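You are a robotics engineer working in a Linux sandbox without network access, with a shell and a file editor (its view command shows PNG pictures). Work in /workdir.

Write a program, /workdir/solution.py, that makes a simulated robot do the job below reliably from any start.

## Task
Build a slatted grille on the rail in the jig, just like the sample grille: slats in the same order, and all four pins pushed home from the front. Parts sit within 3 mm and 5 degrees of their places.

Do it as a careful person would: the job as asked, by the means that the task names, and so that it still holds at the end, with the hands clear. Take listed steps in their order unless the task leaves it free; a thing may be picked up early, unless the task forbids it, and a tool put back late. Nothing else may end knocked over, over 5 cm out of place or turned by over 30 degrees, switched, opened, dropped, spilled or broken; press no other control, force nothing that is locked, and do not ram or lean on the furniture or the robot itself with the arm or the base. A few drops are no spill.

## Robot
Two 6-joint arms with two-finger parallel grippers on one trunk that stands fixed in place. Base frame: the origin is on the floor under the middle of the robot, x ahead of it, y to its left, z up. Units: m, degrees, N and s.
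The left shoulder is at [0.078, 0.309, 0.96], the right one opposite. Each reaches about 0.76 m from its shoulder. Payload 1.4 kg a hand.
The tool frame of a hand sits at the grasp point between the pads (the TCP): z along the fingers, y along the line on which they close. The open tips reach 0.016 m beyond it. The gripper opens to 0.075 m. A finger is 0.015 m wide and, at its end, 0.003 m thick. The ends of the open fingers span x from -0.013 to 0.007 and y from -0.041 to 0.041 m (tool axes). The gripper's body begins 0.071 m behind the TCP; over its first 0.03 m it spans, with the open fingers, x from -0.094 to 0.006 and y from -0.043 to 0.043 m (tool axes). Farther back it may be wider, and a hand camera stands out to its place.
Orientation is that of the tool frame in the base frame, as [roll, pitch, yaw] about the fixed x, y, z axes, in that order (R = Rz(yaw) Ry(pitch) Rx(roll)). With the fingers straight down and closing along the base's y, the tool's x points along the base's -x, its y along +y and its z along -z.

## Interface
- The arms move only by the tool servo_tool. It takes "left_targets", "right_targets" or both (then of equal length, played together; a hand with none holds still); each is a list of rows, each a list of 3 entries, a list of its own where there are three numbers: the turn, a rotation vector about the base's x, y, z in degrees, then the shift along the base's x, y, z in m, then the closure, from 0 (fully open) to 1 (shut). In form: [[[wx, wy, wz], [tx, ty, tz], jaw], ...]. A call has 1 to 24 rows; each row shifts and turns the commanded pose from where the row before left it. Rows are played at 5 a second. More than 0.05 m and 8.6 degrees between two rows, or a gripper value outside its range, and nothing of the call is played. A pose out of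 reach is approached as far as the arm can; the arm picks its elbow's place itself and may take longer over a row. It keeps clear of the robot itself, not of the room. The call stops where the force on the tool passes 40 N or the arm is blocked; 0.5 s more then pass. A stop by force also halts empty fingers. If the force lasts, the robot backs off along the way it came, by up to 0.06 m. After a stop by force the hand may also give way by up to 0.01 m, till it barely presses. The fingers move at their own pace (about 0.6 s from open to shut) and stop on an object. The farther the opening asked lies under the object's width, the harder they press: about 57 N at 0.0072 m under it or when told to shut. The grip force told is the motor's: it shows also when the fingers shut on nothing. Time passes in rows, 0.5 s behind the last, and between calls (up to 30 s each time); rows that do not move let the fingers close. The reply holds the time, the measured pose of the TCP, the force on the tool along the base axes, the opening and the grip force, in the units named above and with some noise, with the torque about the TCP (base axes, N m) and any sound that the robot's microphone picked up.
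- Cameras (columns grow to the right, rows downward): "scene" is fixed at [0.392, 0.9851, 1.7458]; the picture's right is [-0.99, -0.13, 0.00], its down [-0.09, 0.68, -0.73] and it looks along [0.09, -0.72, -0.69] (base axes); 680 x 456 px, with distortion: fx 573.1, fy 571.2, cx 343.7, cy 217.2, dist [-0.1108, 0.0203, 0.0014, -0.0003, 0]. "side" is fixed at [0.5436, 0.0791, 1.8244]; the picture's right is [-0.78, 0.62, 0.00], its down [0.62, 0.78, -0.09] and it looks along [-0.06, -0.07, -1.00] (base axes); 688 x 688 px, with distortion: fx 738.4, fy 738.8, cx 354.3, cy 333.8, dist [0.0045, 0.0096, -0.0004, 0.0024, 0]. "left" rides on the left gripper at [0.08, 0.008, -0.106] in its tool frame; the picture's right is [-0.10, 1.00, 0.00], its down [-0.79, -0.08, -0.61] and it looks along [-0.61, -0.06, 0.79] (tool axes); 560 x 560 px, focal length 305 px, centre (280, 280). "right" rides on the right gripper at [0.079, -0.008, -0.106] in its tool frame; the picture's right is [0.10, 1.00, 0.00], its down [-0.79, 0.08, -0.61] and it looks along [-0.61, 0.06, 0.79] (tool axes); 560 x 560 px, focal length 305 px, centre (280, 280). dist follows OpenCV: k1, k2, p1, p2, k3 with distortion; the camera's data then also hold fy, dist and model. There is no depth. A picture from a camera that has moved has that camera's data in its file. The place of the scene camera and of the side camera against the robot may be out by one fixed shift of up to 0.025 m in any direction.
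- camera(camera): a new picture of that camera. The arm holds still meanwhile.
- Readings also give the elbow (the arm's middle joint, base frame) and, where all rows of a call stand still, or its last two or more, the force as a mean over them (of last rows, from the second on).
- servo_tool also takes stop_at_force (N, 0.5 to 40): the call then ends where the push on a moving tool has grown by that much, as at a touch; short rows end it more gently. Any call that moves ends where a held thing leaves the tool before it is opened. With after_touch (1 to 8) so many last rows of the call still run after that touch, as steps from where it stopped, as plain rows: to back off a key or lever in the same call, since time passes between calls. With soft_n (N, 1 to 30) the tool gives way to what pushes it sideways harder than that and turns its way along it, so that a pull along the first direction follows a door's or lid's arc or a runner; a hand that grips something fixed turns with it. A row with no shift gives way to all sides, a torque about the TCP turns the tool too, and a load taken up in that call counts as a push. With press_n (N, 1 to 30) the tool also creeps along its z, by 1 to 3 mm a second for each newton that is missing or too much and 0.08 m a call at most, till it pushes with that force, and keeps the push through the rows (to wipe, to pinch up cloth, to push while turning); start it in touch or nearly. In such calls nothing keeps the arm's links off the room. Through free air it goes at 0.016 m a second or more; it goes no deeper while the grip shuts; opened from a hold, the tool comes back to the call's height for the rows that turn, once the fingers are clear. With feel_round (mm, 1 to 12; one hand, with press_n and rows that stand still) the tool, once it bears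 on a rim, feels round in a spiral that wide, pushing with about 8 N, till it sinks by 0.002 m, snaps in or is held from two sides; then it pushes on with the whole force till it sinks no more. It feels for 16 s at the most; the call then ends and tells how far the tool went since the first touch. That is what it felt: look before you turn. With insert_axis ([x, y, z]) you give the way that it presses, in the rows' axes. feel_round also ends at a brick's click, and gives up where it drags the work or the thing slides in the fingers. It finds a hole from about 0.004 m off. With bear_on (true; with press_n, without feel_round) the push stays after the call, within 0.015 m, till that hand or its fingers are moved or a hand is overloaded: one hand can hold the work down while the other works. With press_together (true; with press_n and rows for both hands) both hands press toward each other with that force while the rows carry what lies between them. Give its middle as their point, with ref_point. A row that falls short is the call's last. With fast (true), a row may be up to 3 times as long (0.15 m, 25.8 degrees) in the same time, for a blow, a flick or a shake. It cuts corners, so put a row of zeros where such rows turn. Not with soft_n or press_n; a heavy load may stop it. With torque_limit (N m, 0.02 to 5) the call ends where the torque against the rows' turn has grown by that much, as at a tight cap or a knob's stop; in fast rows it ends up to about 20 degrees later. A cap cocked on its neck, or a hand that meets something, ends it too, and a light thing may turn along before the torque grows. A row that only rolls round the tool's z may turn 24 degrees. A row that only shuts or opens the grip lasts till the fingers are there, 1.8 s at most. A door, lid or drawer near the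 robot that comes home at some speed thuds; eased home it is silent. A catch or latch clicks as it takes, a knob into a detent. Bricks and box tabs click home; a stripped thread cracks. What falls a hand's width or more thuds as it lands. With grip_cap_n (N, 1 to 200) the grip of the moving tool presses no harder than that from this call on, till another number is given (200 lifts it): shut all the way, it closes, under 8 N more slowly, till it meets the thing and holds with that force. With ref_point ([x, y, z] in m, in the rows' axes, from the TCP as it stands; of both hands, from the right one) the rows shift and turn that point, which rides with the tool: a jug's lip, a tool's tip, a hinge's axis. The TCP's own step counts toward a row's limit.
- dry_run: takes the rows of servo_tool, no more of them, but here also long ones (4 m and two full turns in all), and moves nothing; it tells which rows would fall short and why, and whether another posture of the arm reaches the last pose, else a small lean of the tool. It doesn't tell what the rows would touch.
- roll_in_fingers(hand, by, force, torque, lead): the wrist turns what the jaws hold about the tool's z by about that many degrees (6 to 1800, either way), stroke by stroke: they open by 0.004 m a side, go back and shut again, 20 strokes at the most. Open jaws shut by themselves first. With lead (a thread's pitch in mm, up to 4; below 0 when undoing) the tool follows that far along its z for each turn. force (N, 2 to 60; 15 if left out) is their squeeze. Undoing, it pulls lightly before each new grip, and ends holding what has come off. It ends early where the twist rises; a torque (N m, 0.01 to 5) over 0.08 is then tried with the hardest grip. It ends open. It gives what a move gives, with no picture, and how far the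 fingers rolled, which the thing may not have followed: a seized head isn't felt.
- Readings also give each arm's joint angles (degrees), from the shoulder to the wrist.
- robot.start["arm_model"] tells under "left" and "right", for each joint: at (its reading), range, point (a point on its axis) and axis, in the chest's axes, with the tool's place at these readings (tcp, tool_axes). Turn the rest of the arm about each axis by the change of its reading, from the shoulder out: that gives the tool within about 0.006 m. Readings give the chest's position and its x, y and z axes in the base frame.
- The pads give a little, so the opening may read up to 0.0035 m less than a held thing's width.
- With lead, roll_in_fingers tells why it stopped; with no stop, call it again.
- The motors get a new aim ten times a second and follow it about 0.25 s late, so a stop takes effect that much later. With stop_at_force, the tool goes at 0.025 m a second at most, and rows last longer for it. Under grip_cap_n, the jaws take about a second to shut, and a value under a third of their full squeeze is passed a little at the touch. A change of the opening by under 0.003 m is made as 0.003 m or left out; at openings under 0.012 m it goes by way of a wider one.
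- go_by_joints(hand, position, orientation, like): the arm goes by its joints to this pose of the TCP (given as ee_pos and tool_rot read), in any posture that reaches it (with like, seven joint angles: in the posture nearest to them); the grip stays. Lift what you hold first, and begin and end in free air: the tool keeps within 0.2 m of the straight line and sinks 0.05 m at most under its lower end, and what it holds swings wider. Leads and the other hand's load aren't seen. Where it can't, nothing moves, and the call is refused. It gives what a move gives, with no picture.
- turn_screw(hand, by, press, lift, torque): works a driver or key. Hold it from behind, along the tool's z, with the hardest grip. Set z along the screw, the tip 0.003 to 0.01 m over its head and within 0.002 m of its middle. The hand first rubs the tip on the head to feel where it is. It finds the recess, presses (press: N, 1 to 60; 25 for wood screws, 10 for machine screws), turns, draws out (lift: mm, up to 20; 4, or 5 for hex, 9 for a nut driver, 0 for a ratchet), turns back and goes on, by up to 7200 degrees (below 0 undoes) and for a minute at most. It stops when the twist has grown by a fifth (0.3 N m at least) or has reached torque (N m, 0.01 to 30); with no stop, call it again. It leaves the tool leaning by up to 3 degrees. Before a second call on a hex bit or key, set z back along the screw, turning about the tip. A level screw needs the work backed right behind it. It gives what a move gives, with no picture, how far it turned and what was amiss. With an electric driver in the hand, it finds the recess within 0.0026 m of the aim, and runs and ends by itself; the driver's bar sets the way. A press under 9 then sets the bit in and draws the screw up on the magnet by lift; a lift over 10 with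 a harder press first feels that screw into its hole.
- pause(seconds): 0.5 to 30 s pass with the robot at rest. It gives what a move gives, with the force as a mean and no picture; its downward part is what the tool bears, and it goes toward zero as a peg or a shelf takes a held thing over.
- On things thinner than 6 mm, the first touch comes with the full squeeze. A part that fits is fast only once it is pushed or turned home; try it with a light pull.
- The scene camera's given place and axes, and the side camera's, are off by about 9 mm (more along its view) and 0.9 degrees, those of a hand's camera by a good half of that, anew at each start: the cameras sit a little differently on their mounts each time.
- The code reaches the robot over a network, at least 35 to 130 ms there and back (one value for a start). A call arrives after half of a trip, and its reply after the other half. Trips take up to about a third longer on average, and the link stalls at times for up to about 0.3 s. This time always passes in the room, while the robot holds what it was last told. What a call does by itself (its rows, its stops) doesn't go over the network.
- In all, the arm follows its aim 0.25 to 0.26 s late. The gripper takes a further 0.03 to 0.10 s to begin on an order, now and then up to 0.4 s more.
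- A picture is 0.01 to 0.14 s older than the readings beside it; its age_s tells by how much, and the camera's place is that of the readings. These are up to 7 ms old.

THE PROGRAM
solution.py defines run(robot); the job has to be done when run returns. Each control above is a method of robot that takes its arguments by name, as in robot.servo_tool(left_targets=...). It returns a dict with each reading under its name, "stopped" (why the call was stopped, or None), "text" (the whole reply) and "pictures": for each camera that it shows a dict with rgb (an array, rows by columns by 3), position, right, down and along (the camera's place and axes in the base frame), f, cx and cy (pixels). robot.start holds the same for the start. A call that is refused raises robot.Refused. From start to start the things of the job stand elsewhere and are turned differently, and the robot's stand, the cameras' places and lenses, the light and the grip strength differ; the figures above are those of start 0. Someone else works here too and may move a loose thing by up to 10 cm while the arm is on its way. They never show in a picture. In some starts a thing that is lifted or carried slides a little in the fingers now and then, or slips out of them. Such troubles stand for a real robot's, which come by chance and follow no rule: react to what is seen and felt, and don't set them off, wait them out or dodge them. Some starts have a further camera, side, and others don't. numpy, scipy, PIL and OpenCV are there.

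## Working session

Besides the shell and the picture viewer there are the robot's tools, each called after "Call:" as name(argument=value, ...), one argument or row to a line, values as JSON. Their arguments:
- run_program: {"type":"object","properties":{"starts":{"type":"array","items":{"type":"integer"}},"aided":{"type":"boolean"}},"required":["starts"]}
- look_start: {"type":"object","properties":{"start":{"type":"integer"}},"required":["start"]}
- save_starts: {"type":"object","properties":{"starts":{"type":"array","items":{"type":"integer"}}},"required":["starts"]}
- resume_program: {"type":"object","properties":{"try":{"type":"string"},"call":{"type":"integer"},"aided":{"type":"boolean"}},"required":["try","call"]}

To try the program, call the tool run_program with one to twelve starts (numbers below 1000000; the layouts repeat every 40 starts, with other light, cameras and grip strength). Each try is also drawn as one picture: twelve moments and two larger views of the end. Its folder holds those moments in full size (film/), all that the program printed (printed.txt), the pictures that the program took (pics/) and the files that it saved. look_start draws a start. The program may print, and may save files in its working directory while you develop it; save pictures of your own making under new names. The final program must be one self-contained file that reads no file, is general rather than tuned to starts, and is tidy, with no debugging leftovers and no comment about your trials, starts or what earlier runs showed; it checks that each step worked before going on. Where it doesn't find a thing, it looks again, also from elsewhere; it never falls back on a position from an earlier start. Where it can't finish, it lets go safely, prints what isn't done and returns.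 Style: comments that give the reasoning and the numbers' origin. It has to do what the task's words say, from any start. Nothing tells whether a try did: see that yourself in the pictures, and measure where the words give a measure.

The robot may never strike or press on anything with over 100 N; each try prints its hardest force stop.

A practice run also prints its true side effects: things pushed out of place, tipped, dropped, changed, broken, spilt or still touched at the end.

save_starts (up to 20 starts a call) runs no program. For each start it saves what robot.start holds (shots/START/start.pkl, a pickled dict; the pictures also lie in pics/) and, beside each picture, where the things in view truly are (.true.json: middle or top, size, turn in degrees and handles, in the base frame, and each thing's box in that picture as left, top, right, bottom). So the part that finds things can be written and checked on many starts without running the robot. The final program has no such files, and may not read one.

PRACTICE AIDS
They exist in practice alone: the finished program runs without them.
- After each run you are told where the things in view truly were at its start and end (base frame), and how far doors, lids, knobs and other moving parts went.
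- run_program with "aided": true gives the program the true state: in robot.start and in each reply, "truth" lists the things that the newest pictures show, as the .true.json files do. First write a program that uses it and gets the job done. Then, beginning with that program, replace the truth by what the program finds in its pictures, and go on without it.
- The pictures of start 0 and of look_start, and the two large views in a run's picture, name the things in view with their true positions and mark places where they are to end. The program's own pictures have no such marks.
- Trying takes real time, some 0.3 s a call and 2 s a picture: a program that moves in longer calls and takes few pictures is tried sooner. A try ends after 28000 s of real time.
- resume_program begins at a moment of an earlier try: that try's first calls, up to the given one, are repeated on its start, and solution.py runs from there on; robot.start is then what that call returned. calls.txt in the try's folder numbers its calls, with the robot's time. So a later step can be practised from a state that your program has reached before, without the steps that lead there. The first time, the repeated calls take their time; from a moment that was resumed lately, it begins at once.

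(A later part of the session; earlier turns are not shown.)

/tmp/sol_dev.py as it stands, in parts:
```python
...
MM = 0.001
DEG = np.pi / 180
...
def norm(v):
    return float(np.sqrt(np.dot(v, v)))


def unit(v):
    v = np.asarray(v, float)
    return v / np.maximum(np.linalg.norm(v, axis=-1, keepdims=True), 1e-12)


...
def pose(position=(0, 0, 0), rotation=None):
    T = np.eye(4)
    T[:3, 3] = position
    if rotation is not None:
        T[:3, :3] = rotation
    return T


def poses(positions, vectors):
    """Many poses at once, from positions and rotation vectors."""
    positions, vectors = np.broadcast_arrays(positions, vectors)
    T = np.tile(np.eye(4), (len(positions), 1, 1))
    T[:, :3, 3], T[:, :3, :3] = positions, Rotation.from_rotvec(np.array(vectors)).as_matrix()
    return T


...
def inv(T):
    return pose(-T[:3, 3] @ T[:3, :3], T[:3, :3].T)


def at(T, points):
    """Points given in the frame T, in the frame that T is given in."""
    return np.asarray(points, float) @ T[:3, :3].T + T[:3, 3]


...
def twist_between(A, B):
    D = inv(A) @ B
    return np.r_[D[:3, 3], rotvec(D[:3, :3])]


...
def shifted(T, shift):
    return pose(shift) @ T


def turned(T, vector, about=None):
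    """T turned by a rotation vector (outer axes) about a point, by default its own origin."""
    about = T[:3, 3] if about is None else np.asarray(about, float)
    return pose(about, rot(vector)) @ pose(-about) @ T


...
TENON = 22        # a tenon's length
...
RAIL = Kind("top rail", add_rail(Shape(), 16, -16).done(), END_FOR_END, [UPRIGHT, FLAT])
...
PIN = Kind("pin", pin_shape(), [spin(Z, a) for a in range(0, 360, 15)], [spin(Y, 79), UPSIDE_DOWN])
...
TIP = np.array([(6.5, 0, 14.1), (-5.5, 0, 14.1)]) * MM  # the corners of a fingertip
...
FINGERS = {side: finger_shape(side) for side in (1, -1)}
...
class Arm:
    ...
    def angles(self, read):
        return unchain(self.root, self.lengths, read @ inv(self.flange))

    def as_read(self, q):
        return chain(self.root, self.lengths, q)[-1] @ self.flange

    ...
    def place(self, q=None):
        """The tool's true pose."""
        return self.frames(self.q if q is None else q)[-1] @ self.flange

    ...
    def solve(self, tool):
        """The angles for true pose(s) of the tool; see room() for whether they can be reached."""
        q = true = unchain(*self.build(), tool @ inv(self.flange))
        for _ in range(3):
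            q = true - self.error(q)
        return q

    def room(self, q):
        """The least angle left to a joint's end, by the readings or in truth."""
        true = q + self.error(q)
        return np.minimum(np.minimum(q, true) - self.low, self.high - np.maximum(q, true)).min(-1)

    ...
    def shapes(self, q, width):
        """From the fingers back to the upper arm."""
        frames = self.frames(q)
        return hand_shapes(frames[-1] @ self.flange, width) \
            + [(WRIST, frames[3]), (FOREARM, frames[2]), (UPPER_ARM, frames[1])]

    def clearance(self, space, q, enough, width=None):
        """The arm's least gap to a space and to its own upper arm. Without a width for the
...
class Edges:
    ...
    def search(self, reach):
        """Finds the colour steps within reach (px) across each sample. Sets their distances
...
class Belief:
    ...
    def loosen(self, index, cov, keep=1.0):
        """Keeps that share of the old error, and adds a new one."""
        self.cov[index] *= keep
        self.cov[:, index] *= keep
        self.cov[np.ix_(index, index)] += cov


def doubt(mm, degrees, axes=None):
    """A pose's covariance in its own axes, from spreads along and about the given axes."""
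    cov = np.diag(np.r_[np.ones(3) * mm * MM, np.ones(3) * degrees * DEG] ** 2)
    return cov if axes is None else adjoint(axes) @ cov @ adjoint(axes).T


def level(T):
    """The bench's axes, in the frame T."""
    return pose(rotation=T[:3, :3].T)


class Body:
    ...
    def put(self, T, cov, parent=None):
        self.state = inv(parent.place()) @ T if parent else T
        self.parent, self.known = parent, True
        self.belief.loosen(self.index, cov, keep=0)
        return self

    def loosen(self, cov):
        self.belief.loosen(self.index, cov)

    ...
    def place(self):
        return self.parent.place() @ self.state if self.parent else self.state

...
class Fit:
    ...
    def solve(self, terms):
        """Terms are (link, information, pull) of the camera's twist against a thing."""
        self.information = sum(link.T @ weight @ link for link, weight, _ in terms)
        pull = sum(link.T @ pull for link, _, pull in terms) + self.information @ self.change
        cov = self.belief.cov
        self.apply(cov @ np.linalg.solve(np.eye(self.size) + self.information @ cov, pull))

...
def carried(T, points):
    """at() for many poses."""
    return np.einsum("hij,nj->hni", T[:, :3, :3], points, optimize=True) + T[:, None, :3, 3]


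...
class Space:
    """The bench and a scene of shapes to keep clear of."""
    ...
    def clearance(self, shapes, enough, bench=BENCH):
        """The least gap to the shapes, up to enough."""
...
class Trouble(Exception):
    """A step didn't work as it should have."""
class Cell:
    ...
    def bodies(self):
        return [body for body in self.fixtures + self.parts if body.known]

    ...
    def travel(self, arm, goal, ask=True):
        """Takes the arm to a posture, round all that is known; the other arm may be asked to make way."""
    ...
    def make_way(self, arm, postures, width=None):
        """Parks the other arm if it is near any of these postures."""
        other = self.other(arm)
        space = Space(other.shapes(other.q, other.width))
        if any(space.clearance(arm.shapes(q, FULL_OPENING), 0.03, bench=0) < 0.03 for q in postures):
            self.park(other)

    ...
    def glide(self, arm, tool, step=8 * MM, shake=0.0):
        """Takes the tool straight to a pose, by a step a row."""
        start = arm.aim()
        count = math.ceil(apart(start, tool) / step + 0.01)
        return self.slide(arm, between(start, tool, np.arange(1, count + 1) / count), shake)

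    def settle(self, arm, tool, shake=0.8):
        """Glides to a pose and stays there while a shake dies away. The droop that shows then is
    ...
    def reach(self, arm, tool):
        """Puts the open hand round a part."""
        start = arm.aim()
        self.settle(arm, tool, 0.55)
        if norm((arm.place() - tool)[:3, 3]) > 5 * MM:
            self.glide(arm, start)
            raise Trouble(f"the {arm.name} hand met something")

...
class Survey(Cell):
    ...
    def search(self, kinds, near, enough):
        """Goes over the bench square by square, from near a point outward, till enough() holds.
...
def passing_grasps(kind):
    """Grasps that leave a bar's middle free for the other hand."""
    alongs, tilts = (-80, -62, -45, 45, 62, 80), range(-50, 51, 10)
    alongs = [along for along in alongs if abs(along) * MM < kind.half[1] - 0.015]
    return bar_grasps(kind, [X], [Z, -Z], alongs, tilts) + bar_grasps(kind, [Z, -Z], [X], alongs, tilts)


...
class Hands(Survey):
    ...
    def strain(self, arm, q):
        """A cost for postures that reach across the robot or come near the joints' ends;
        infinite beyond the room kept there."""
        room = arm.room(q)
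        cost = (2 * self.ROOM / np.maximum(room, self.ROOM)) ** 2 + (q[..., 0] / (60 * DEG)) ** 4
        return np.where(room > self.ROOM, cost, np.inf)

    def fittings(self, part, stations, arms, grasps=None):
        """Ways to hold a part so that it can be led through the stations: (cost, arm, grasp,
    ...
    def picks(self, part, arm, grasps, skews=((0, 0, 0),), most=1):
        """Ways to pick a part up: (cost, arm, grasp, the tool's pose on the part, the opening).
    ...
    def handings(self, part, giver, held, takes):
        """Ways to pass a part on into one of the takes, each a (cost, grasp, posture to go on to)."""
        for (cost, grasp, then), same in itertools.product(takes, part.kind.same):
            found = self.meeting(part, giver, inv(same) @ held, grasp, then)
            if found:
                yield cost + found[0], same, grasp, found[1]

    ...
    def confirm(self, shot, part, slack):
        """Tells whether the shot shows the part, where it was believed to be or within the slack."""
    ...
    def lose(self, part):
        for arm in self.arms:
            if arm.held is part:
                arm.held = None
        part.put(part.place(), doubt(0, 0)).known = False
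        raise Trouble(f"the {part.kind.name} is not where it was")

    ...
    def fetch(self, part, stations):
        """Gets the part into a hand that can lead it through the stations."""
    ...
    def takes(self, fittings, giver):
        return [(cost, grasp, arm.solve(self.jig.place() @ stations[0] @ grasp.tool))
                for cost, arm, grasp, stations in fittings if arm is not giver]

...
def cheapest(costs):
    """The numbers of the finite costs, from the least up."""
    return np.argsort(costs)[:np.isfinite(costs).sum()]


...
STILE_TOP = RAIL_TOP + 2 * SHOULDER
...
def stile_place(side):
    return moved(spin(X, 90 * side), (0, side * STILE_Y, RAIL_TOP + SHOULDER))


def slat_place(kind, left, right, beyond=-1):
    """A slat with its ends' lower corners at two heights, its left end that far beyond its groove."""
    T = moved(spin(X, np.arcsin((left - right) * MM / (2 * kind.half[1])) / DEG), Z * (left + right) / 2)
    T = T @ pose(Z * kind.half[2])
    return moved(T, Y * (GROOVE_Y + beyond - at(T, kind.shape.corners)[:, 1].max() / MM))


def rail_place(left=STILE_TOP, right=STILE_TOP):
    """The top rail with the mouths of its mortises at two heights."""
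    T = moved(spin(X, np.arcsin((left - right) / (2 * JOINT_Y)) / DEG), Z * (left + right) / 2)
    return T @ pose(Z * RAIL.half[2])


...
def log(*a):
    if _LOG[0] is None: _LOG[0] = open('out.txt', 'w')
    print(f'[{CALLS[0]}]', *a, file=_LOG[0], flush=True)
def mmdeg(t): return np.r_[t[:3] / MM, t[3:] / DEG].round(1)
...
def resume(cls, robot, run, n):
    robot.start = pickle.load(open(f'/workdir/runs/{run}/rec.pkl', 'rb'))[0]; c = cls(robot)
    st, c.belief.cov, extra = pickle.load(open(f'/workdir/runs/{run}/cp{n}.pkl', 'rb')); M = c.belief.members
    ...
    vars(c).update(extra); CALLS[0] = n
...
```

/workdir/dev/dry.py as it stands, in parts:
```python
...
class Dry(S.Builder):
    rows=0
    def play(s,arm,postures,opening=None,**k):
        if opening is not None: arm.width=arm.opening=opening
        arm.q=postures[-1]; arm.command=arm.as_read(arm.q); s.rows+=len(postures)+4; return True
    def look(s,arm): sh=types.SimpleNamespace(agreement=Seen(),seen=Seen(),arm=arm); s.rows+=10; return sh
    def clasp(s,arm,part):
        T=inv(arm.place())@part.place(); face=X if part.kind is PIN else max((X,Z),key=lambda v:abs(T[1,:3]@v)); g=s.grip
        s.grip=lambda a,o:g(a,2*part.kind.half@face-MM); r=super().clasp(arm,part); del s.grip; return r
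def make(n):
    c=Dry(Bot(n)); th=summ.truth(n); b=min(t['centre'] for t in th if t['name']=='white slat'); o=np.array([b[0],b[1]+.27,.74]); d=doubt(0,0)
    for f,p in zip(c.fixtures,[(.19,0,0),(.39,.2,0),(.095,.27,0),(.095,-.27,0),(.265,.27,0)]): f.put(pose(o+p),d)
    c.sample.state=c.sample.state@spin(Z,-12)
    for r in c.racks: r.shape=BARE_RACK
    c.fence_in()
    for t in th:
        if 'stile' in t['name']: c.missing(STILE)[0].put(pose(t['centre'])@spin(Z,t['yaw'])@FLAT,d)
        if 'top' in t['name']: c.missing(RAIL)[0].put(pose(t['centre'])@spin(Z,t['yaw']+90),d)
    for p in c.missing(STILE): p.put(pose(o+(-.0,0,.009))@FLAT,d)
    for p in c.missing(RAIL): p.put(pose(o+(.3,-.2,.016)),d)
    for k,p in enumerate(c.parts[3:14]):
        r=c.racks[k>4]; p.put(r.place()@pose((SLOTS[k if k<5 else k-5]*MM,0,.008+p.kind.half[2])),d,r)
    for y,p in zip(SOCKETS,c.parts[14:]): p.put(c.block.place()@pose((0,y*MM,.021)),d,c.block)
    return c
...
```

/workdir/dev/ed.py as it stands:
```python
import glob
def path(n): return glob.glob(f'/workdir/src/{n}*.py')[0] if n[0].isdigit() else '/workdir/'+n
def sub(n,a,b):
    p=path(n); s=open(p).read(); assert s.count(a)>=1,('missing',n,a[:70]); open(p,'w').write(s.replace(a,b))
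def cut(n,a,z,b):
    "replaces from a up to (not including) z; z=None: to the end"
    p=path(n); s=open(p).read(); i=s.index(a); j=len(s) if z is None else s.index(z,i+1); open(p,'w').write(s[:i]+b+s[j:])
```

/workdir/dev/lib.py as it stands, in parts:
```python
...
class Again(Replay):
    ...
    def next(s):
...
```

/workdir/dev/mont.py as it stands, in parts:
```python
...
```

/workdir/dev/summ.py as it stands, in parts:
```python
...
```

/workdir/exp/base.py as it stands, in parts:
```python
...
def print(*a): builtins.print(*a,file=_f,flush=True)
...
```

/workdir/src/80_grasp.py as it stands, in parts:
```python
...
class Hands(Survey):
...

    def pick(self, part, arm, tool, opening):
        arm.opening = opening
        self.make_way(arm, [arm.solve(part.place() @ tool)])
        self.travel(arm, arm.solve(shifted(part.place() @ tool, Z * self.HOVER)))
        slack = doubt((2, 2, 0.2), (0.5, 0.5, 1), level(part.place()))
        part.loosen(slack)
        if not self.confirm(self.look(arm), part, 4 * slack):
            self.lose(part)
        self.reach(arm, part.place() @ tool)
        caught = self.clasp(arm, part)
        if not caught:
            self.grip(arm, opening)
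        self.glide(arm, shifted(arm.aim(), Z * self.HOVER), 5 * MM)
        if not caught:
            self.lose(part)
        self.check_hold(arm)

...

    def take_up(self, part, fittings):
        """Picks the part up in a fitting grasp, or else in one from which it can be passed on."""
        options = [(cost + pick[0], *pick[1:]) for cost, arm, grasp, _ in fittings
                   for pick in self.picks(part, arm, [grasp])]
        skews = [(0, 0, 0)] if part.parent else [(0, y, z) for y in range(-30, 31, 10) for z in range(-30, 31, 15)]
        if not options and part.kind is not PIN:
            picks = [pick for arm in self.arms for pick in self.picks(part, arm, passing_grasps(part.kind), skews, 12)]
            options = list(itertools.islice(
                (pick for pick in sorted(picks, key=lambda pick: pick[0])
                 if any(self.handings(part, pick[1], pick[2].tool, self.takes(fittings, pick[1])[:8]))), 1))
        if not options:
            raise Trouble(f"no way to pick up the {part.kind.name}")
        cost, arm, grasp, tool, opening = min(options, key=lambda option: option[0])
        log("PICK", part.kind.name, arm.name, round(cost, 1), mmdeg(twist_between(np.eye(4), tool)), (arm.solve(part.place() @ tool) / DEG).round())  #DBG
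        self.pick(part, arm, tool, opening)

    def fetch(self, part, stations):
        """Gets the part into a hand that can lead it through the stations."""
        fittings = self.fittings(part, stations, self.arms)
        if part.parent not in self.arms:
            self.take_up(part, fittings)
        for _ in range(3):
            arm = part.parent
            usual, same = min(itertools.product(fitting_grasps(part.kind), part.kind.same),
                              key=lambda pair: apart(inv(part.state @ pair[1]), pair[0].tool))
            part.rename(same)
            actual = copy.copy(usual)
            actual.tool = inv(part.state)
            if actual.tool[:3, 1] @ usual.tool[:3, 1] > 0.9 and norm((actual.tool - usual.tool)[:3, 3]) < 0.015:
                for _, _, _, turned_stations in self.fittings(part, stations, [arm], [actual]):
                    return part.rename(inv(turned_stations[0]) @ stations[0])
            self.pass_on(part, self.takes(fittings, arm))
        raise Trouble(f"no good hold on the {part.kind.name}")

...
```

```bash
cd /workdir && ./lg 024 130 | grep -vE "PICK" | head -150; grep CHECKPOINT runs/024*/out.txt | tr '\n' ' '
```

```text
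[159] PASS 7.1 [0.32 0.12 0.93] [ 1.   0.1 -0. ] [1. 0. 0.] -12 [-26. -74.  81.  70.  -0. -34.] [ 46. -60. 124. -54.  51. -99.]
[181]   SEEK 0 [0. 0. 0.] [ -2.4  -2.1 -18.3]
[184]   SEEN [ -0.4  -1.3 -10.9] [-2.4 -1.5 -3. ]
[188]   SEEK 0 [0. 0. 0.] [ -0.6  -0.8 -10.3]
[191]   SEEN [  0.2  -2.5 -11.8] [-0.6 -0.3 -5.1]
[194] DOWN [[-0.9, 0.3, 4.2], [-0.3, 0.4, 3.3]]
[198] SET beech slat [ 0.3  0.  -0.  -0.1 -0.1  0. ]
[207] PASS 6.0 [ 0.36 -0.13  0.87] [-1.  -0.   0.1] [ 1.  -0.3  0. ] 2 [ 11. -61.  85.  55.  32.  14.] [-55. -63. 112. -19. -14. 1
[225]   SEEK 0 [0. 0. 0.] [ -0.   -0.7 -10.4]
[228]   SEEN [ 0.8 -1.  -9.3] [ 0.4 -1.4 -1. ]
[232]   SEEK 0 [0. 0. 0.] [ -1.5  -0.5 -16.9]
[235]   SEEN [  3.5  -2.6 -12. ] [ 0.  -0.6 -4. ]
[238] DOWN [[0.0, -1.4, 2.3], [-0.1, -1.4, 4.0]]
[241]   SURPRISE [0.72 0.86]
[242] SET walnut slat [ 1.3  0.7 -0.1 -0.1 -0.1  0. ]
[249] PASS 7.6 [ 0.32 -0.12  0.82] [ 1.   0.2 -0.1] [1. 0. 0.] 0 [-66. -59.  90.  31.  -8.  97.] [  6. -45.  93.  60.  63. -16.]
[270]   SEEK 0 [0. 0. 0.] [ -0.4  -2.  -19.7]
[272]   SURPRISE [0.83 0.87]
[272]   confirm beech slat 0.64 0.82 [ 0.7 -2.5  0.1  0.3 -0.   0.6]
[273]   SEEN [ 1.3 -3.3 -8.9] [-0.2 -0.4 -1.4]
[277]   SEEK 0 [0. 0. 0.] [  0.7  -2.  -11.3]
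[279]   confirm beech slat 0.75 0.7 [-0.5  6.7  0.6 -1.2  2.4 -0.2]
[280]   SEEN [  0.8  -0.7 -10.9] [ 0.1 -0.8 -4.2]
[283] DOWN [[0.3, -0.2, 3.6], [-0.2, -0.2, 2.8]]
[287] SET beech slat [ 1.2 -0.   0.1  0.2  0.3  0.6]
[293] PASS 6.6 [ 0.36 -0.13  0.87] [-1.  -0.   0.1] [ 1.  -0.3  0. ] 2 [ 11. -54.  73.  68.  33.  10.] [-55. -62. 112. -19. -14. 1
[313]   SEEK 0 [0. 0. 0.] [ 0.4 -2.2 -9.1]
[316]   SEEN [-0.2 -1.6 -9.3] [ 0.4 -1.9 -0.7]
[320]   SEEK 0 [0. 0. 0.] [ -0.6  -0.7 -18.4]
[323]   SEEN [ -0.6  -1.8 -13.4] [ 0.4 -0.8 -5.3]
[326] DOWN [[0.6, -1.8, 1.7], [0.5, -1.8, 3.4]]
[329]   SURPRISE [0.72 0.9 ]
[330] SET white slat [ 0.1  0.  -0.3 -0.6 -0.1  0.2]
[337] PASS 7.5 [ 0.32 -0.12  0.82] [ 1.   0.2 -0.1] [1. 0. 0.] 0 [-66. -59.  90.  31.  -8.  97.] [  6. -45.  93.  60.  63. -16.]
[357]   SEEK 0 [0. 0. 0.] [ -1.6  -2.8 -20.8]
[360]   SEEN [  0.3  -2.1 -11.5] [-1.2 -1.7 -4.4]
[364]   SEEK 0 [0. 0. 0.] [ -0.8  -1.5 -10.5]
[367]   SEEN [  0.3  -1.9 -11. ] [-0.5 -0.8 -3.9]
[370] DOWN [[-0.6, -0.6, 4.0], [0.1, -0.6, 3.1]]
[374] SET beech slat [ 0.3 -0.2 -0.2  0.1  0.3  0.2]
[380] PASS 5.7 [ 0.27 -0.12  0.84] [ 1.  -0.1 -0.2] [1. 0. 0.] 0 [ 19. -61.  90.  65.  23.  24.] [-53. -57. 127. -49. -43.  89.]
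[403]   SEEK 0 [0. 0. 0.] [-0.5  0.6 -9.2]
[406]   SEEN [ -0.6   0.4 -10.1] [ 0.   0.6 -0.6]
[410]   SEEK 0 [0. 0. 0.] [ -0.3   0.4 -19.9]
[413]   SEEN [ -1.   -1.4 -15.1] [ 1.1  1.  -6.9]
[416] DOWN [[0.2, -1.1, 2.7], [0.5, -1.1, 2.2]]
[420] SET white slat [ 0.7  0.3 -0.2 -0.3 -0.1 -0.1]
[426] PASS 4.5 [0.34 0.11 0.84] [-1.  -0.1 -0.3] [ 1.  -0.3  0. ] 2 [ -9. -72. 116.  11. -45. -23.] [ 49. -62. 102.   2.   8.  44.
[443]   SURPRISE [0.54 0.82]
[443]   confirm beech slat 0.73 0.9 [ 0.2 -2.3  0.5 -0.1  2.3 -1.7]
[447]   SEEK 0 [0. 0. 0.] [ -1.1  -3.6 -24.9]
[450]   SEEN [ -0.1  -1.4 -19.1] [  0.7  -3.  -10. ]
[454]   SEEK 0 [0. 0. 0.] [ 0.6 -1.3 -9.6]
[457]   SEEN [  1.8  -2.  -11.8] [ 0.6  0.7 -5. ]
[460] DOWN [[1.0, -0.2, 3.3], [0.6, -0.2, 2.2]]
[464] SET beech slat [ 0.4  0.  -0.6 -0.  -0.1  0. ]
[471] PASS 5.4 [ 0.28 -0.1   0.86] [-0.9 -0.2  0.3] [1. 0. 0.] 0 [ 19. -56.  85.  66.  36.  10.] [-56. -71. 123. -19. -27.  84.]
[493]   SEEK 0 [0. 0. 0.] [ 0.1 -0.2 -8.8]
[495]   confirm walnut slat 0.78 0.91 [-1.3  8.8 -0.3 -1.8 -0.3  4.9]
[496]   SEEN [ -2.3   6.8 -11.1] [-0.6  0.  -0. ]
[498]   SEEK 1 [ 0.3 -0.   0. ] [ 2.  -0.  -3.6]
[499]   SWING 0.7 [ -0.8  -0.  -13. ]
[502]   SEEN [ 1.  -2.  -7.5] [-0.5 -0.1  0.5]
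[506]   SEEK 0 [0. 0. 0.] [ 0.6  0.6 -0.3]
[507]   SWING 0.7 [ 0.4  1.  -0.4]
[508]   SWING 1.2 [-0.1  0.2 -0.4]
[511]   SEEN [-2.6 -2.5  0.6] [1.6 2.  0.4]
[513]   SEEK 1 [-0.8 -1.   0. ] [ -0.9  -0.1 -20.6]
[516]   SEEN [ -1.4  -0.3 -12.3] [ 0.6  0.4 -4.9]
[519] DOWN [[0.6, 0.3, 3.0], [1.4, 0.3, 3.5]]
[523] SET walnut slat [-0.3 -0.8 -0.4 -0.1  0.1  0.1]
[529] PASS 6.3 [0.36 0.13 0.87] [ 0.1 -0.8  0.6] [ 1.  -0.3  0. ] 2 [ -0. -65. 106.  55. -35. -91.] [ 66. -55. 107. -28. -50.  76.
[536]   SURPRISE [0.88 0.95]
[550]   SEEK 0 [0. 0. 0.] [ 0.7 -0.8 -1.4]
[551]   SWING 0.7 [ 0.1 -0.3 -1.3]
[552]   SWING 1.2 [-0.9 -0.7 -1.3]
[555]   SEEN [ 0.2 -0.8 -0.2] [ 0.7 -1.   0.2]
[557]   SEEK 1 [-0.3  0.5  0. ] [ -2.4  -3.6 -20. ]
[560]   SEEN [  0.6  -1.9 -17.6] [-0.3 -1.6 -9.3]
[564]   SEEK 0 [0. 0. 0.] [-0.6 -0.2 -1. ]
[565]   SWING 0.7 [-0.9 -0.4 -1. ]
[566]   SWING 1.2 [-0.4 -0.6 -1. ]
[569]   SEEN [ 1.1 -0.9  0.7] [-0.4 -0.3 -0.4]
[571]   SEEK 1 [0.2 0.2 0. ] [ 0.3 -1.8 -6.5]
[574]   SEEN [ 2.3 -1.  -8.2] [-0.5 -0.1 -3.7]
[577] DOWN [[-0.5, -0.2, 1.8], [0.0, -0.2, 2.0]]
[581] SET beech slat [ 0.7 -1.1 -1.1 -0.3  0.3 -0.3]
[589] PASS 5.3 [ 0.27 -0.12  0.84] [ 1.  -0.1 -0.2] [1. 0. 0.] 0 [ 19. -61.  91.  65.  23.  24.] [-53. -56. 127. -49. -43.  90.]
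[611]   SEEK 0 [0. 0. 0.] [-0.1  0.9 -7.9]
[614]   SEEN [ 0.1  0.1 -8.6] [-0.1 -0.6 -0.6]
[618]   SEEK 0 [0. 0. 0.] [ -0.7   0.3 -10.6]
[621]   SEEN [-1.7  0.6 -9.6] [-0.7  0.5 -1.6]
[624] DOWN [[-0.3, -0.7, 3.3], [-0.2, -0.7, 2.6]]
[628] SET white slat [-0.   0.5 -1.4  0.1  0.3  0. ]
[628] Traceback (most recent call last):
  File "solution.py", line 2246, in run
    try: main(robot)
  File "solution.py", line 2265, in run
    c.set_rail(c.parts[2]); checkpoint(c,'rail')
  File "solution.py", line 2173, in set_rail
    self.bring(part, [rail_place(tips + 20, tips + 30), rail_place(STILE_TOP + 8, STILE_TOP + 8)],
               [mouth + Z * mm for mouth in (left, right) for mm in (-15, 35)])
  File "solution.py", line 2044, in bring
    self.fetch(part, stations)
  File "solution.py", line 1959, in fetch
    self.take_up(part, fittings)
  File "solution.py", line 1950, in take_up
    raise Trouble(f"no way to pick up the {part.kind.name}")
<run_path>.Trouble: no way to pick up the top rail

[628] real 1291 cpu 159
[198] CHECKPOINT slat [242] CHECKPOINT slat [287] CHECKPOINT slat [330] CHECKPOINT slat [374] CHECKPOINT slat [420] CHECKPOINT slat [464] CHECKPOINT slat [523] CHECKPOINT slat [581] CHECKPOINT slat [628] CHECKPOINT slat 
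```

View /workdir/runs/024_start17/film.png

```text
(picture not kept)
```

```bash
cd /workdir && cat > /tmp/e.py <<'E'
from ed import *
cut('dev/dry.py','    def play(','    def look(','''    def play(s,arm,postures):
        if not arm.held: arm.width=arm.opening
        arm.q=np.array(postures[-1]); arm.command=arm.as_read(arm.q); s.rows+=len(postures)+4; return True
''')
cut('dev/dry.py','    def clasp(','def make(','''    def clasp(s,arm,part):
        T=inv(arm.place())@part.place(); face=X if part.kind is PIN else max((X,Z),key=lambda v:abs(T[1,:3]@v)); g=s.grip
        s.grip=lambda a,o:g(a,2*part.kind.half@face-MM); r=super().clasp(arm,part); del s.grip; return r
''')
E
./py /tmp/e.py; cat > dev/rail.py <<'E'
from dry import *
os.chdir('/tmp')
skews=[(0,y,z) for y in range(-30,31,10) for z in range(-45,46,15)]
for n in map(int,sys.argv[1:]):
    c=make(n); p=c.parts[2]; out=[]
    for built in (0,1):
        if built:
            for side,s in zip((1,-1),c.parts): s.put(c.jig.place()@stile_place(side),doubt(0,0),c.jig)
            h=80
            for s in c.parts[3:14]: s.put(c.jig.place()@slat_place(s.kind,h,h),doubt(0,0),c.jig); h+=s.kind.half[2]*2e3
        P=sorted([k for a in c.arms for k in c.picks(p,a,passing_grasps(RAIL),skews,1)],key=lambda k:k[0])
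        if P:
            k=P[0]; y=k[3][:3,1]; y=y*np.sign(y[0]); out.append(f"{k[1].name[0]} cost {k[0]:.1f} yaw {np.degrees(np.arctan2(y[1],y[0])):.0f} roll {np.degrees(np.arcsin(y[2])):.0f}")
        else: out.append('-')
    T=p.place(); print(n,c.jig.place()[:2,3],T[:2,3],round(np.degrees(np.arctan2(T[1,1],T[0,1]))),out,flush=True)
E
(./py dev/rail.py $(seq 0 19) > /tmp/r1 2>&1 & ./py dev/rail.py $(seq 20 39) > /tmp/r2 2>&1; wait); cat /tmp/r1 /tmp/r2
```

```text
0 [0.595 0.02 ] [ 0.731 -0.158] 72 ['r cost 8.7 yaw -0 roll 30', 'r cost 8.7 yaw -0 roll 30']
1 [ 0.545 -0.03 ] [ 0.592 -0.309] 88 ['r cost 3.2 yaw -0 roll 10', 'r cost 3.2 yaw -0 roll 10']
2 [ 0.445 -0.03 ] [ 0.629 -0.283] 122 ['r cost 1.3 yaw -0 roll 0', 'r cost 1.3 yaw -0 roll 0']
3 [0.545 0.07 ] [ 0.721 -0.151] 59 ['r cost 9.4 yaw -17 roll 30', 'r cost 9.4 yaw -17 roll 30']
4 [0.445 0.02 ] [ 0.551 -0.23 ] 99 ['r cost 0.9 yaw -0 roll 0', 'r cost 0.9 yaw -0 roll 0']
5 [0.595 0.02 ] [ 0.785 -0.133] -93 ['-', '-']
6 [0.545 0.07 ] [ 0.68  -0.064] 81 ['r cost 6.5 yaw -15 roll 10', 'r cost 6.5 yaw -15 roll 10']
7 [ 0.445 -0.03 ] [ 0.6   -0.213] 86 ['r cost 2.1 yaw -0 roll 0', 'r cost 2.1 yaw -0 roll 0']
8 [ 0.545 -0.08 ] [ 0.641 -0.347] 100 ['r cost 3.5 yaw -0 roll 10', 'r cost 3.5 yaw -0 roll 10']
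9 [0.545 0.02 ] [ 0.682 -0.178] -112 ['r cost 5.9 yaw -0 roll -20', 'r cost 5.9 yaw -0 roll -20']
10 [ 0.545 -0.08 ] [ 0.695 -0.229] 120 ['r cost 6.9 yaw 0 roll 20', 'r cost 8.6 yaw 0 roll 30']
11 [ 0.495 -0.08 ] [ 0.588 -0.306] 63 ['r cost 1.0 yaw -0 roll -0', 'r cost 1.0 yaw -0 roll -0']
12 [0.495 0.07 ] [ 0.573 -0.189] 116 ['r cost 1.3 yaw -0 roll -0', 'r cost 1.3 yaw -0 roll -0']
13 [0.595 0.07 ] [ 0.687 -0.199] -84 ['r cost 8.0 yaw -16 roll -20', 'r cost 8.0 yaw -16 roll -20']
14 [ 0.595 -0.03 ] [ 0.737 -0.252] 106 ['r cost 10.3 yaw 17 roll 30', 'r cost 10.3 yaw 17 roll 30']
15 [0.445 0.02 ] [ 0.622 -0.146] 73 ['r cost 2.7 yaw 0 roll 0', 'r cost 2.7 yaw 0 roll 0']
16 [ 0.595 -0.03 ] [ 0.799 -0.283] 121 ['-', '-']
17 [0.495 0.02 ] [ 0.709 -0.12 ] 118 ['r cost 9.4 yaw 0 roll 30', 'r cost 9.5 yaw 17 roll 30']
18 [0.595 0.07 ] [ 0.731 -0.137] -96 ['r cost 10.9 yaw -17 roll -30', 'r cost 10.9 yaw -17 roll -30']
19 [0.545 0.02 ] [ 0.704 -0.21 ] 44 ['r cost 5.3 yaw -15 roll -0', 'r cost 5.3 yaw -15 roll -0']
20 [0.545 0.07 ] [ 0.657 -0.142] 108 ['r cost 7.2 yaw 0 roll 20', 'r cost 7.2 yaw 0 roll 20']
21 [ 0.445 -0.03 ] [ 0.621 -0.291] 117 ['r cost 1.4 yaw 0 roll 0', 'r cost 1.4 yaw 0 roll 0']
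22 [0.495 0.12 ] [0.647 0.006] 129 ['r cost 9.2 yaw -17 roll 30', 'r cost 11.5 yaw -31 roll 19']
23 [0.445 0.02 ] [ 0.542 -0.244] -85 ['r cost 0.8 yaw 0 roll 0', 'r cost 0.8 yaw 0 roll 0']
24 [ 0.495 -0.03 ] [ 0.71  -0.196] 94 ['r cost 8.5 yaw -0 roll 30', 'r cost 8.5 yaw -0 roll 30']
25 [0.545 0.02 ] [ 0.635 -0.192] 127 ['r cost 4.9 yaw 0 roll 10', 'r cost 4.9 yaw 0 roll 10']
26 [0.595 0.02 ] [ 0.682 -0.137] 76 ['r cost 5.4 yaw -0 roll 10', 'r cost 5.4 yaw -0 roll 10']
27 [0.495 0.07 ] [ 0.608 -0.166] 67 ['r cost 1.6 yaw -0 roll -0', 'r cost 1.6 yaw -0 roll -0']
28 [0.595 0.07 ] [ 0.725 -0.175] 77 ['r cost 10.0 yaw -17 roll 30', 'r cost 10.0 yaw -17 roll 30']
29 [0.545 0.07 ] [ 0.711 -0.033] 68 ['r cost 6.7 yaw -15 roll 10', 'r cost 6.7 yaw -15 roll 10']
30 [0.495 0.12 ] [ 0.598 -0.033] 86 ['r cost 2.3 yaw -0 roll 0', 'r cost 2.3 yaw -0 roll 0']
31 [0.495 0.07 ] [ 0.628 -0.083] 81 ['r cost 2.4 yaw 0 roll 0', 'r cost 2.4 yaw 0 roll 0']
32 [0.595 0.02 ] [ 0.661 -0.171] 89 ['r cost 5.8 yaw -0 roll 20', 'r cost 5.8 yaw -0 roll 20']
33 [0.495 0.07 ] [ 0.641 -0.163] -62 ['r cost 5.9 yaw -0 roll -20', 'r cost 5.9 yaw -0 roll -20']
34 [0.595 0.02 ] [ 0.747 -0.215] 119 ['r cost 12.7 yaw 17 roll 30', 'r cost 12.7 yaw 17 roll 30']
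35 [0.595 0.02 ] [ 0.692 -0.169] 64 ['r cost 5.9 yaw -15 roll 10', 'r cost 5.9 yaw -15 roll 10']
36 [ 0.495 -0.03 ] [ 0.617 -0.197] 103 ['r cost 3.5 yaw -0 roll 10', 'r cost 3.5 yaw -0 roll 10']
37 [0.545 0.12 ] [ 0.709 -0.107] 87 ['r cost 8.8 yaw 0 roll 30', 'r cost 8.8 yaw 0 roll 30']
38 [0.595 0.02 ] [ 0.745 -0.138] -48 ['-', '-']
39 [0.545 0.12 ] [ 0.655 -0.152] 64 ['r cost 6.3 yaw 15 roll 10', 'r cost 6.3 yaw 15 roll 10']
```

```bash
cd /workdir && cat > dev/q3.py <<'E'
from lib import *
from S import *
os.chdir('/tmp')
c=resume(Builder,types.SimpleNamespace(),'024_start17',628); p=c.parts[2]
tips = STILE_TOP + TENON
st=[rail_place(tips + 20, tips + 30), rail_place(STILE_TOP + 8, STILE_TOP + 8)]
F=c.fittings(p,st,c.arms); print(len(F),[(round(f[0],1),f[1].name) for f in F[:8]])
for zs in (30,45):
  skews=[(0,y,z) for y in range(-30,31,10) for z in range(-zs,zs+1,15)]
  P=sorted([k for a in c.arms for k in c.picks(p,a,passing_grasps(RAIL),skews,12)],key=lambda k:k[0]); print([round(k[0],1) for k in P])
print(p.place(), c.arms[1].state[0]/DEG, c.arms[1].low/DEG, c.arms[1].high/DEG, c.arms[1].lengths, c.arms[1].flange[:3,3], c.arms[1].root[:3,3])
E
./py dev/q3.py
```

```text
48 [(np.float64(0.6), 'right'), (np.float64(0.6), 'right'), (np.float64(0.6), 'left'), (np.float64(0.7), 'left'), (np.float64(0.7), 'right'), (np.float64(0.7), 'right'), (np.float64(0.8), 'left'), (np.float64(0.8), 'right')]
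[np.float64(10.8), np.float64(11.4), np.float64(14.1)]
[np.float64(10.8), np.float64(11.4), np.float64(14.1), np.float64(14.7)]
[[-0.8835  0.4684 -0.0026  0.7006]
 [-0.4684 -0.8835 -0.0034 -0.1207]
 [-0.0039 -0.0018  1.      0.7553]
 [ 0.      0.      0.      1.    ]] [-0.0228 -0.0143  0.5952  0.5382 -0.4101  1.4202] [-147.9978 -177.9978    0.      -74.2322  -87.9946 -118.0024] [173.0022  28.0022 161.222  101.7678  88.0054 117.9976] [0.02   0.264  0.2522 0.0741] [ 0.1663 -0.0001 -0.044 ] [ 0.06   -0.2999  0.96  ]
```

```bash
cd /workdir && cat > /tmp/e.py <<'E'
from ed import *
cut('80','    def take_up(','    def fetch(','''    def fingertips(self, spots, way):
        """Many poses of a shut hand, each pointing roughly along the way with the leading corner
        of its tip at one of the spots. Gives them and their slants from the way."""
        tools = poses(np.zeros(3), Rotation.random(len(spots), self.random).as_rotvec())
        corner = np.clip(4 * tools[:, :3, 0] @ way, -1, 1)
        tools = poses(spots, np.zeros(3)) @ tools @ poses(np.outer(corner, TIP[1] - TIP[0]) / 2 - TIP.mean(0), np.zeros(3))
        return tools, np.arccos(tools[:, :3, 2] @ way)

    def hooks(self, part, arm, end):
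        """A way to hook shut fingers behind an end of a bar and draw that toward the shoulder:
        (cost, arm, the tool's pose, the pull)."""
        spot = at(part.place(), Y * end * (part.kind.half[1] - 25 * MM))
        spot[2] = max(at(part.place(), part.shape.corners)[:, 2].max() - 11 * MM, spot[2])
        way, behind = unit((arm.root[:3, 3] - spot) * (1, 1, 0)), self.random.uniform(0.015, 0.07, 60000)
        tools, slant = self.fingertips(spot - np.outer(behind, way), -Z)
        costs = slant / (20 * DEG) + behind / 0.02 + self.strain(arm, arm.solve(tools))
        space, rest = self.space(arm, alone=True), self.space(arm, alone=True, without=[part])
        for pull in (0.09, 0.05):
            if rest.clearance([(PIN.shape, pose(spot + way * (pull + 0.02)))], 0.02, bench=0) < 0.02:
                continue
            for i in cheapest(costs)[:600]:
                path = [shifted(tools[i], way * (behind[i] + pull) * share + Z * up)
                        for share in (0, 0.5, 1) for up in (0, self.HOVER)]
                if arm.clearance(space, arm.solve(tools[i]), 4 * MM, 0) >= 4 * MM and all(
                        arm.room(q) > self.ROOM / 2 and arm.clearance(rest, q, 8 * MM, 0) >= 8 * MM
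                        for q in arm.solve(np.array(path))):
                    yield costs[i] - 50 * pull, arm, tools[i], way * (behind[i] + pull)
                    break

    def draw_near(self, part):
        """Swings a bar that lies too far off for a grasp toward the robot. Pulled at an end, it
        slides round before it can tip over."""
        options = [hook for arm in self.arms for end in (1, -1) for hook in self.hooks(part, arm, end)]
        if part.parent or not options:
            raise Trouble(f"no way to pick up the {part.kind.name}")
        cost, arm, tool, pull = min(options, key=lambda option: option[0])
        log("HOOK", arm.name, round(cost, 1), tool[:3, 2].round(2), pull.round(3), (arm.solve(tool) / DEG).round())  #DBG
        self.hover_over(part, arm, inv(part.place()) @ tool, 0)
        self.settle(arm, tool)
        self.glide(arm, shifted(tool, pull), 4 * MM)
        self.glide(arm, shifted(tool, 0.93 * pull + Z * self.HOVER))
        self.find_again(part)

    def find_again(self, part):
        part.known = False
        if not self.search([part.kind], part.place()[:2, 3], lambda: part.known):
            raise Trouble(f"the {part.kind.name} is nowhere to be seen")

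    def best_pick(self, part, fittings):
        """A pick in a fitting grasp, or else in one from which the part can be passed on, or None."""
        options = [(cost + pick[0], *pick[1:]) for cost, arm, grasp, _ in fittings
                   for pick in self.picks(part, arm, [grasp])]
        if options or part.kind is PIN:
            return min(options, key=lambda pick: pick[0], default=None)
        # A rack's slot lets a slat rock, but not turn.
        skews = [(0, y, z) for y in range(-20, 21, 10) for z in range(-30, 31, 15)] if part.parent is None \\
            else [(0, y, 0) for y in range(-14, 15, 7)]
        picks = [pick for arm in self.arms for pick in self.picks(part, arm, passing_grasps(part.kind), skews, 12)]
        return next((pick for pick in sorted(picks, key=lambda pick: pick[0])
                     if any(self.handings(part, pick[1], pick[2].tool, self.takes(fittings, pick[1])[:8]))), None)

    def take_up(self, part, fittings):
        for _ in range(4):
            best = self.best_pick(part, fittings)
            if best:
                cost, arm, _, tool, opening = best
                log("PICK", part.kind.name, arm.name, round(cost, 1), mmdeg(twist_between(np.eye(4), tool)), (arm.solve(part.place() @ tool) / DEG).round())  #DBG
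                return self.pick(part, arm, tool, opening)
            self.draw_near(part)
        raise Trouble(f"the {part.kind.name} stays out of reach")

''')
cut('80','    def pick(','        self.reach(arm, part.place() @ tool)','''    def hover_over(self, part, arm, tool, opening):
        """Brings the hand over its pose on the part, and looks whether that still lies there."""
        arm.opening = opening
        self.make_way(arm, [arm.solve(part.place() @ tool)])
        self.travel(arm, arm.solve(shifted(part.place() @ tool, Z * self.HOVER)))
        slack = doubt((2, 2, 0.2), (0.5, 0.5, 1), level(part.place()))
        part.loosen(slack)
        if not self.confirm(self.look(arm), part, 4 * slack):
            self.lose(part)

    def pick(self, part, arm, tool, opening):
        self.hover_over(part, arm, tool, opening)
''')
sub('80','''        self.hover_over(part, arm, inv(part.place()) @ tool, 0)
''','''        tool = inv(part.place()) @ tool
        self.hover_over(part, arm, tool, 0)
        tool = part.place() @ tool
''')
E
./py /tmp/e.py; cat > dev/rail.py <<'E'
from dry import *
os.chdir('/tmp')
tips = STILE_TOP + TENON
st=[rail_place(tips + 20, tips + 30), rail_place(STILE_TOP + 8, STILE_TOP + 8)]
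for n in map(int,sys.argv[1:]):
    c=make(n); p=c.parts[2]; out=[]; t=time.time()
    for side,s in zip((1,-1),c.parts): s.put(c.jig.place()@stile_place(side),doubt(0,0),c.jig)
    h=80
    for s in c.parts[3:14]: s.put(c.jig.place()@slat_place(s.kind,h,h),doubt(0,0),c.jig); h+=s.kind.half[2]*2e3
    F=c.fittings(p,st,c.arms)
    for _ in range(3):
        k=c.best_pick(p,F)
        if k: y=k[3][:3,1]; y=y*np.sign(y[0]); out.append(f"{k[1].name[0]} {k[0]:.1f} yaw {np.degrees(np.arctan2(y[1],y[0])):.0f} roll {np.degrees(np.arcsin(y[2])):.0f}"); break
        H=[(*h,e) for a in c.arms for e in (1,-1) for h in c.hooks(p,a,e)]
        if not H: out.append('NO HOOK'); break
        cost,a,tool,pull,e=min(H,key=lambda h:h[0]); out.append(f'hook {a.name[0]} pitch {np.degrees(np.arcsin(-tool[2,2])):.0f} pull {norm(pull)*1e3:.0f}')
        for i in range(8):
            T=p.place(); A,B=at(T,Y*e*.075),at(T,-Y*e*.045); A2=A+unit(pull)*.009
            p.state=shifted(turned(T,np.cross(unit(A-B),unit(A2-B)),A),A2-A)
    print(n,out,round(time.time()-t),flush=True)
E
(./py dev/rail.py $(seq 0 19) > /tmp/r1 2>&1 & ./py dev/rail.py $(seq 20 39) > /tmp/r2 2>&1; wait); cat /tmp/r1 /tmp/r2 | tr -d "'" | paste - - 
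```

```text
0 [r 10.0 yaw -30 roll 10] 0	1 [r 3.2 yaw -0 roll 10] 0
2 [r 1.3 yaw -0 roll 0] 0	3 [r 9.4 yaw -30 roll 10] 0
4 [r 1.0 yaw -0 roll 0] 0	5 [NO HOOK] 1
6 [r 6.5 yaw -15 roll 10] 0	7 [r 3.2 yaw -0 roll 10] 0
8 [r 3.5 yaw -0 roll 10] 0	9 [r 5.9 yaw -0 roll -20] 0
10 [r 10.1 yaw -31 roll 19] 0	11 [r 1.0 yaw -0 roll -0] 0
12 [r 1.4 yaw -0 roll 0] 0	13 [r 8.5 yaw 16 roll -20] 0
14 [NO HOOK] 3	15 [r 2.7 yaw 0 roll 0] 0
16 [NO HOOK] 2	17 [NO HOOK] 3
18 [NO HOOK] 2	19 [r 5.3 yaw -15 roll -0] 0
20 [r 7.2 yaw 0 roll 20] 0	21 [r 1.4 yaw 0 roll 0] 0
22 [NO HOOK] 2	23 [r 0.9 yaw -0 roll -0] 0
24 [hook r pitch 50 pull 125, r 3.8 yaw -0 roll 10] 2	25 [r 5.7 yaw 15 roll 10] 0
26 [r 5.4 yaw -0 roll 10] 0	27 [r 1.6 yaw -0 roll -0] 0
28 [NO HOOK] 1	29 [r 6.7 yaw -15 roll 10] 0
30 [r 2.3 yaw -0 roll 0] 0	31 [r 2.4 yaw 0 roll 0] 0
32 [r 5.8 yaw -0 roll 20] 0	33 [r 5.9 yaw -0 roll -20] 0
34 [NO HOOK] 2	35 [r 5.9 yaw -15 roll 10] 0
36 [r 3.5 yaw -0 roll 10] 0	37 [NO HOOK] 2
38 [NO HOOK] 1	39 [r 6.3 yaw 15 roll 10] 0
```

```bash
cd /workdir && cat > /tmp/e.py <<'E'
from ed import *
cut('80','    def fingertips(','    def draw_near(','''    def fingertips(self, spot, way, count):
        """Many poses of a shut hand that points roughly along the way, with the leading corner of
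        its tip at the spot. Gives them and their slants from the way."""
        tools = poses(spot, Rotation.random(count, self.random).as_rotvec())
        tools = tools[tools[:, :3, 2] @ way > 0.35]
        corner = np.clip(4 * tools[:, :3, 0] @ way, -1, 1)
        tools = tools @ poses(np.outer(corner, TIP[1] - TIP[0]) / 2 - TIP.mean(0), np.zeros(3))
        return tools, np.arccos(tools[:, :3, 2] @ way)

    def hooks(self, part, arm, end):
        """Ways to hook shut fingers behind an end of a bar and draw that toward the shoulder:
        (cost, arm, the tool's pose, the pull)."""
        corners = at(part.place(), part.shape.corners)
        spot, top = at(part.place(), Y * end * (part.kind.half[1] - 25 * MM)), corners[:, 2].max()
        spot[2] = max(top - 10 * MM, spot[2])
        way, across = unit((arm.root[:3, 3] - spot) * (1, 1, 0)), unit(np.cross(part.place()[:3, 1], Z))
        across *= np.sign(across @ way)
        tools, slant = self.fingertips(spot, -Z, 100000)
        likely = arm.room(arm.angles(tools)) > 0
        tools, slant = tools[likely], slant[likely]
        fingers = carried(tools, np.vstack([shape.solids[0].probes for shape in FINGERS.values()]))
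        behind = np.where(fingers[..., 2] < top + 3 * MM, fingers @ across, -np.inf).max(1) \\
            - (corners @ across).min() + 5 * MM
        tools[:, :3, 3] -= np.outer(behind, across)
        costs = slant / (20 * DEG) + behind / 0.02 + self.strain(arm, arm.solve(tools)) - 5 * across @ way
        space = self.space(arm, alone=True, without=[part])
        for pull in (0.09, 0.05):
            if space.clearance([(PIN.shape, pose(spot + way * (pull + 0.02)))], 0.02, bench=0) < 0.02:
                continue
            for i in cheapest(costs)[:300]:
                path = [shifted(tools[i], way * (behind[i] + pull) * share + Z * up)
                        for share in (0, 0.5, 1) for up in (0, self.HOVER)]
                if all(arm.room(q) > self.ROOM / 2 and arm.clearance(space, q, 8 * MM, 0) >= 8 * MM
                       for q in arm.solve(np.array(path))):
                    yield costs[i] - 50 * pull, arm, tools[i], way * (behind[i] + pull)
                    break

''')
E
./py /tmp/e.py; (./py dev/rail.py 5 14 16 17 18 > /tmp/r1 2>&1 & ./py dev/rail.py 22 24 28 34 37 38 > /tmp/r2 2>&1; wait); cat /tmp/r1 /tmp/r2 | tr -d "'"
```

```text
5 [NO HOOK] 1
14 [hook r pitch 31 pull 129, r 10.8 yaw 31 roll 19] 2
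16 [NO HOOK] 1
17 [hook r pitch 37 pull 131, r 6.3 yaw 0 roll 20] 2
18 [hook r pitch 43 pull 82, r 7.4 yaw -16 roll -20] 1
22 [hook r pitch 43 pull 124, r 6.1 yaw -0 roll 20] 2
24 [hook r pitch 51 pull 119, r 3.8 yaw -0 roll 10] 2
28 [hook r pitch 28 pull 92, r 10.7 yaw -31 roll 19] 1
34 [NO HOOK] 1
37 [hook r pitch 31 pull 128, r 10.0 yaw 16 roll 20] 1
38 [NO HOOK] 1
```

```bash
cd /workdir && cat > dev/q4.py <<'E'
from dry import *
os.chdir('/tmp')
for n in map(int,sys.argv[1:]):
    c=make(n); p=c.parts[2]; a=c.arms[1]
    for e in (1,-1):
        s=at(p.place(),Y*e*.075); s[2]=.762; w=unit((a.root[:3,3]-s)*(1,1,0)); o=[]
        for b in (0,.015,.03,.045):
            T,sl=c.fingertips(s-w*b,-Z,200000); r=a.room(a.solve(T)); o.append([int(90-np.degrees(sl[r>k*DEG].min(initial=np.pi/2))) for k in (7,2)])
        print(n,s.round(3),round(norm((a.root[:3,3]-s)[:2]),3),o)
E
./py dev/q4.py 5 16 34 38 37 17
```

```text
5 [ 0.781 -0.208  0.762] 0.727 [[43, 44], [38, 38], [30, 31], [0, 0]]
5 [ 0.789 -0.058  0.762] 0.768 [[0, 0], [0, 0], [0, 0], [0, 0]]
16 [ 0.76  -0.219  0.762] 0.705 [[51, 52], [45, 46], [40, 41], [34, 34]]
16 [ 0.838 -0.347  0.762] 0.779 [[0, 0], [0, 0], [0, 0], [0, 0]]
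34 [ 0.711 -0.149  0.762] 0.668 [[61, 62], [57, 58], [53, 53], [47, 49]]
34 [ 0.783 -0.281  0.762] 0.724 [[44, 45], [39, 40], [32, 33], [0, 0]]
38 [ 0.795 -0.194  0.762] 0.743 [[37, 38], [29, 30], [0, 0], [0, 0]]
38 [ 0.695 -0.082  0.762] 0.671 [[60, 60], [56, 56], [52, 52], [46, 48]]
37 [ 0.713 -0.032  0.762] 0.706 [[50, 51], [45, 46], [40, 41], [34, 35]]
37 [ 0.705 -0.182  0.762] 0.656 [[64, 64], [61, 61], [55, 57], [52, 52]]
17 [ 0.674 -0.054  0.762] 0.661 [[63, 63], [59, 59], [54, 56], [49, 51]]
17 [ 0.744 -0.186  0.762] 0.694 [[53, 55], [50, 50], [44, 45], [38, 40]]
```

```bash
cd /workdir && cat > dev/q4.py <<'E'
from dry import *
import collections
os.chdir('/tmp')
for n in map(int,sys.argv[1:]):
    c=make(n); p=c.parts[2]; a=c.arms[1]; old=a.clearance; why=collections.Counter()
    named=[(b.kind.name,Space([(b.shape,b.place())])) for b in c.bodies() if b is not p]+[('unk',Space([(c.unknown,np.eye(4))]))]
    def cl(space,q,enough,width=None):
        r=old(space,q,enough,width)
        if r<enough:
            k=[(nm,i) for i,sh in enumerate(a.shapes(q,0)) for nm,sp in named if sp.clearance([sh],enough,bench=0)<enough]+[('bench',i) for i,sh in enumerate(a.shapes(q,0)) if Space([]).clearance([sh],enough)<enough]
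            why[str(k[:1])]+=1
        return r
    a.clearance=cl
    for e in (1,-1):
        why.clear(); print(n,e,[(round(h[0],1),int(np.degrees(np.arcsin(-h[2][2,2]))),round(norm(h[3]),3)) for h in c.hooks(p,a,e)],dict(why))
E
./py dev/q4.py 5 16 34 38 37 17
```

```text
5 1 [] {}
5 -1 [] {}
16 1 [(np.float64(-0.9), 26, 0.092)] {"[('jig', 0)]": 44, "[('jig', 3)]": 139, "[('jig', 2)]": 184, "[('jig', 4)]": 37, "[('jig', 1)]": 22, "[('jig', 5)]": 6, "[('bench', 3)]": 80, "[('bench', 2)]": 13, "[('rack', 3)]": 3, "[('walnut slat', 0)]": 1, "[('walnut slat', 1)]": 3, "[('bench', 1)]": 1, "[('walnut slat', 2)]": 1, "[('rack', 2)]": 2}
16 -1 [] {}
34 1 [] {"[('jig', 3)]": 106, "[('jig', 2)]": 101, "[('jig', 1)]": 33, "[('jig', 0)]": 11, "[('rack', 3)]": 44, "[('walnut slat', 3)]": 5}
34 -1 [] {"[('unk', 3)]": 70}
38 1 [] {}
38 -1 [] {}
37 1 [(np.float64(-1.5), 29, 0.09)] {"[('jig', 3)]": 161, "[('walnut slat', 2)]": 3, "[('bench', 3)]": 86, "[('jig', 2)]": 13, "[('walnut slat', 1)]": 6, "[('bench', 2)]": 12, "[('bench', 0)]": 11, "[('rack', 2)]": 3, "[('unk', 3)]": 1, "[('jig', 1)]": 7, "[('rack', 1)]": 2, "[('jig', 0)]": 1, "[('jig', 4)]": 1}
37 -1 [] {"[('unk', 0)]": 256, "[('unk', 3)]": 202, "[('unk', 2)]": 97, "[('rack', 3)]": 26, "[('walnut slat', 3)]": 7, "[('bench', 3)]": 12}
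17 1 [(np.float64(-3.2), 49, 0.086)] {"[('jig', 1)]": 36, "[('jig', 2)]": 157, "[('jig', 3)]": 120, "[('jig', 0)]": 24, "[('jig', 5)]": 3, "[('bench', 3)]": 8, "[('jig', 4)]": 14}
17 -1 [(np.float64(-4.2), 39, 0.127), (np.float64(-2.2), 35, 0.087)] {"[('jig', 3)]": 1}
```

```bash
cd /workdir && ls shots/5/pics shots/16/pics shots/37/pics && python3 dev/mont.py dev/a.png 3 0.62 $(for n in 5 16 34 38 37 14 8 1 28; do ls shots/$n/pics/*scene.png; done)
```

```text
shots/16/pics:
000_left.json
000_left.png
000_left.true.json
000_right.json
000_right.png
000_right.true.json
000_scene.json
000_scene.png
000_scene.true.json
000_side.json
000_side.png
000_side.true.json

shots/37/pics:
000_left.json
000_left.png
000_left.true.json
000_right.json
000_right.png
000_right.true.json
000_scene.json
000_scene.png
000_scene.true.json
000_side.json
000_side.png
000_side.true.json

shots/5/pics:
000_left.json
000_left.png
000_left.true.json
000_right.json
000_right.png
000_right.true.json
000_scene.json
000_scene.png
000_scene.true.json
000_side.json
000_side.png
000_side.true.json
```

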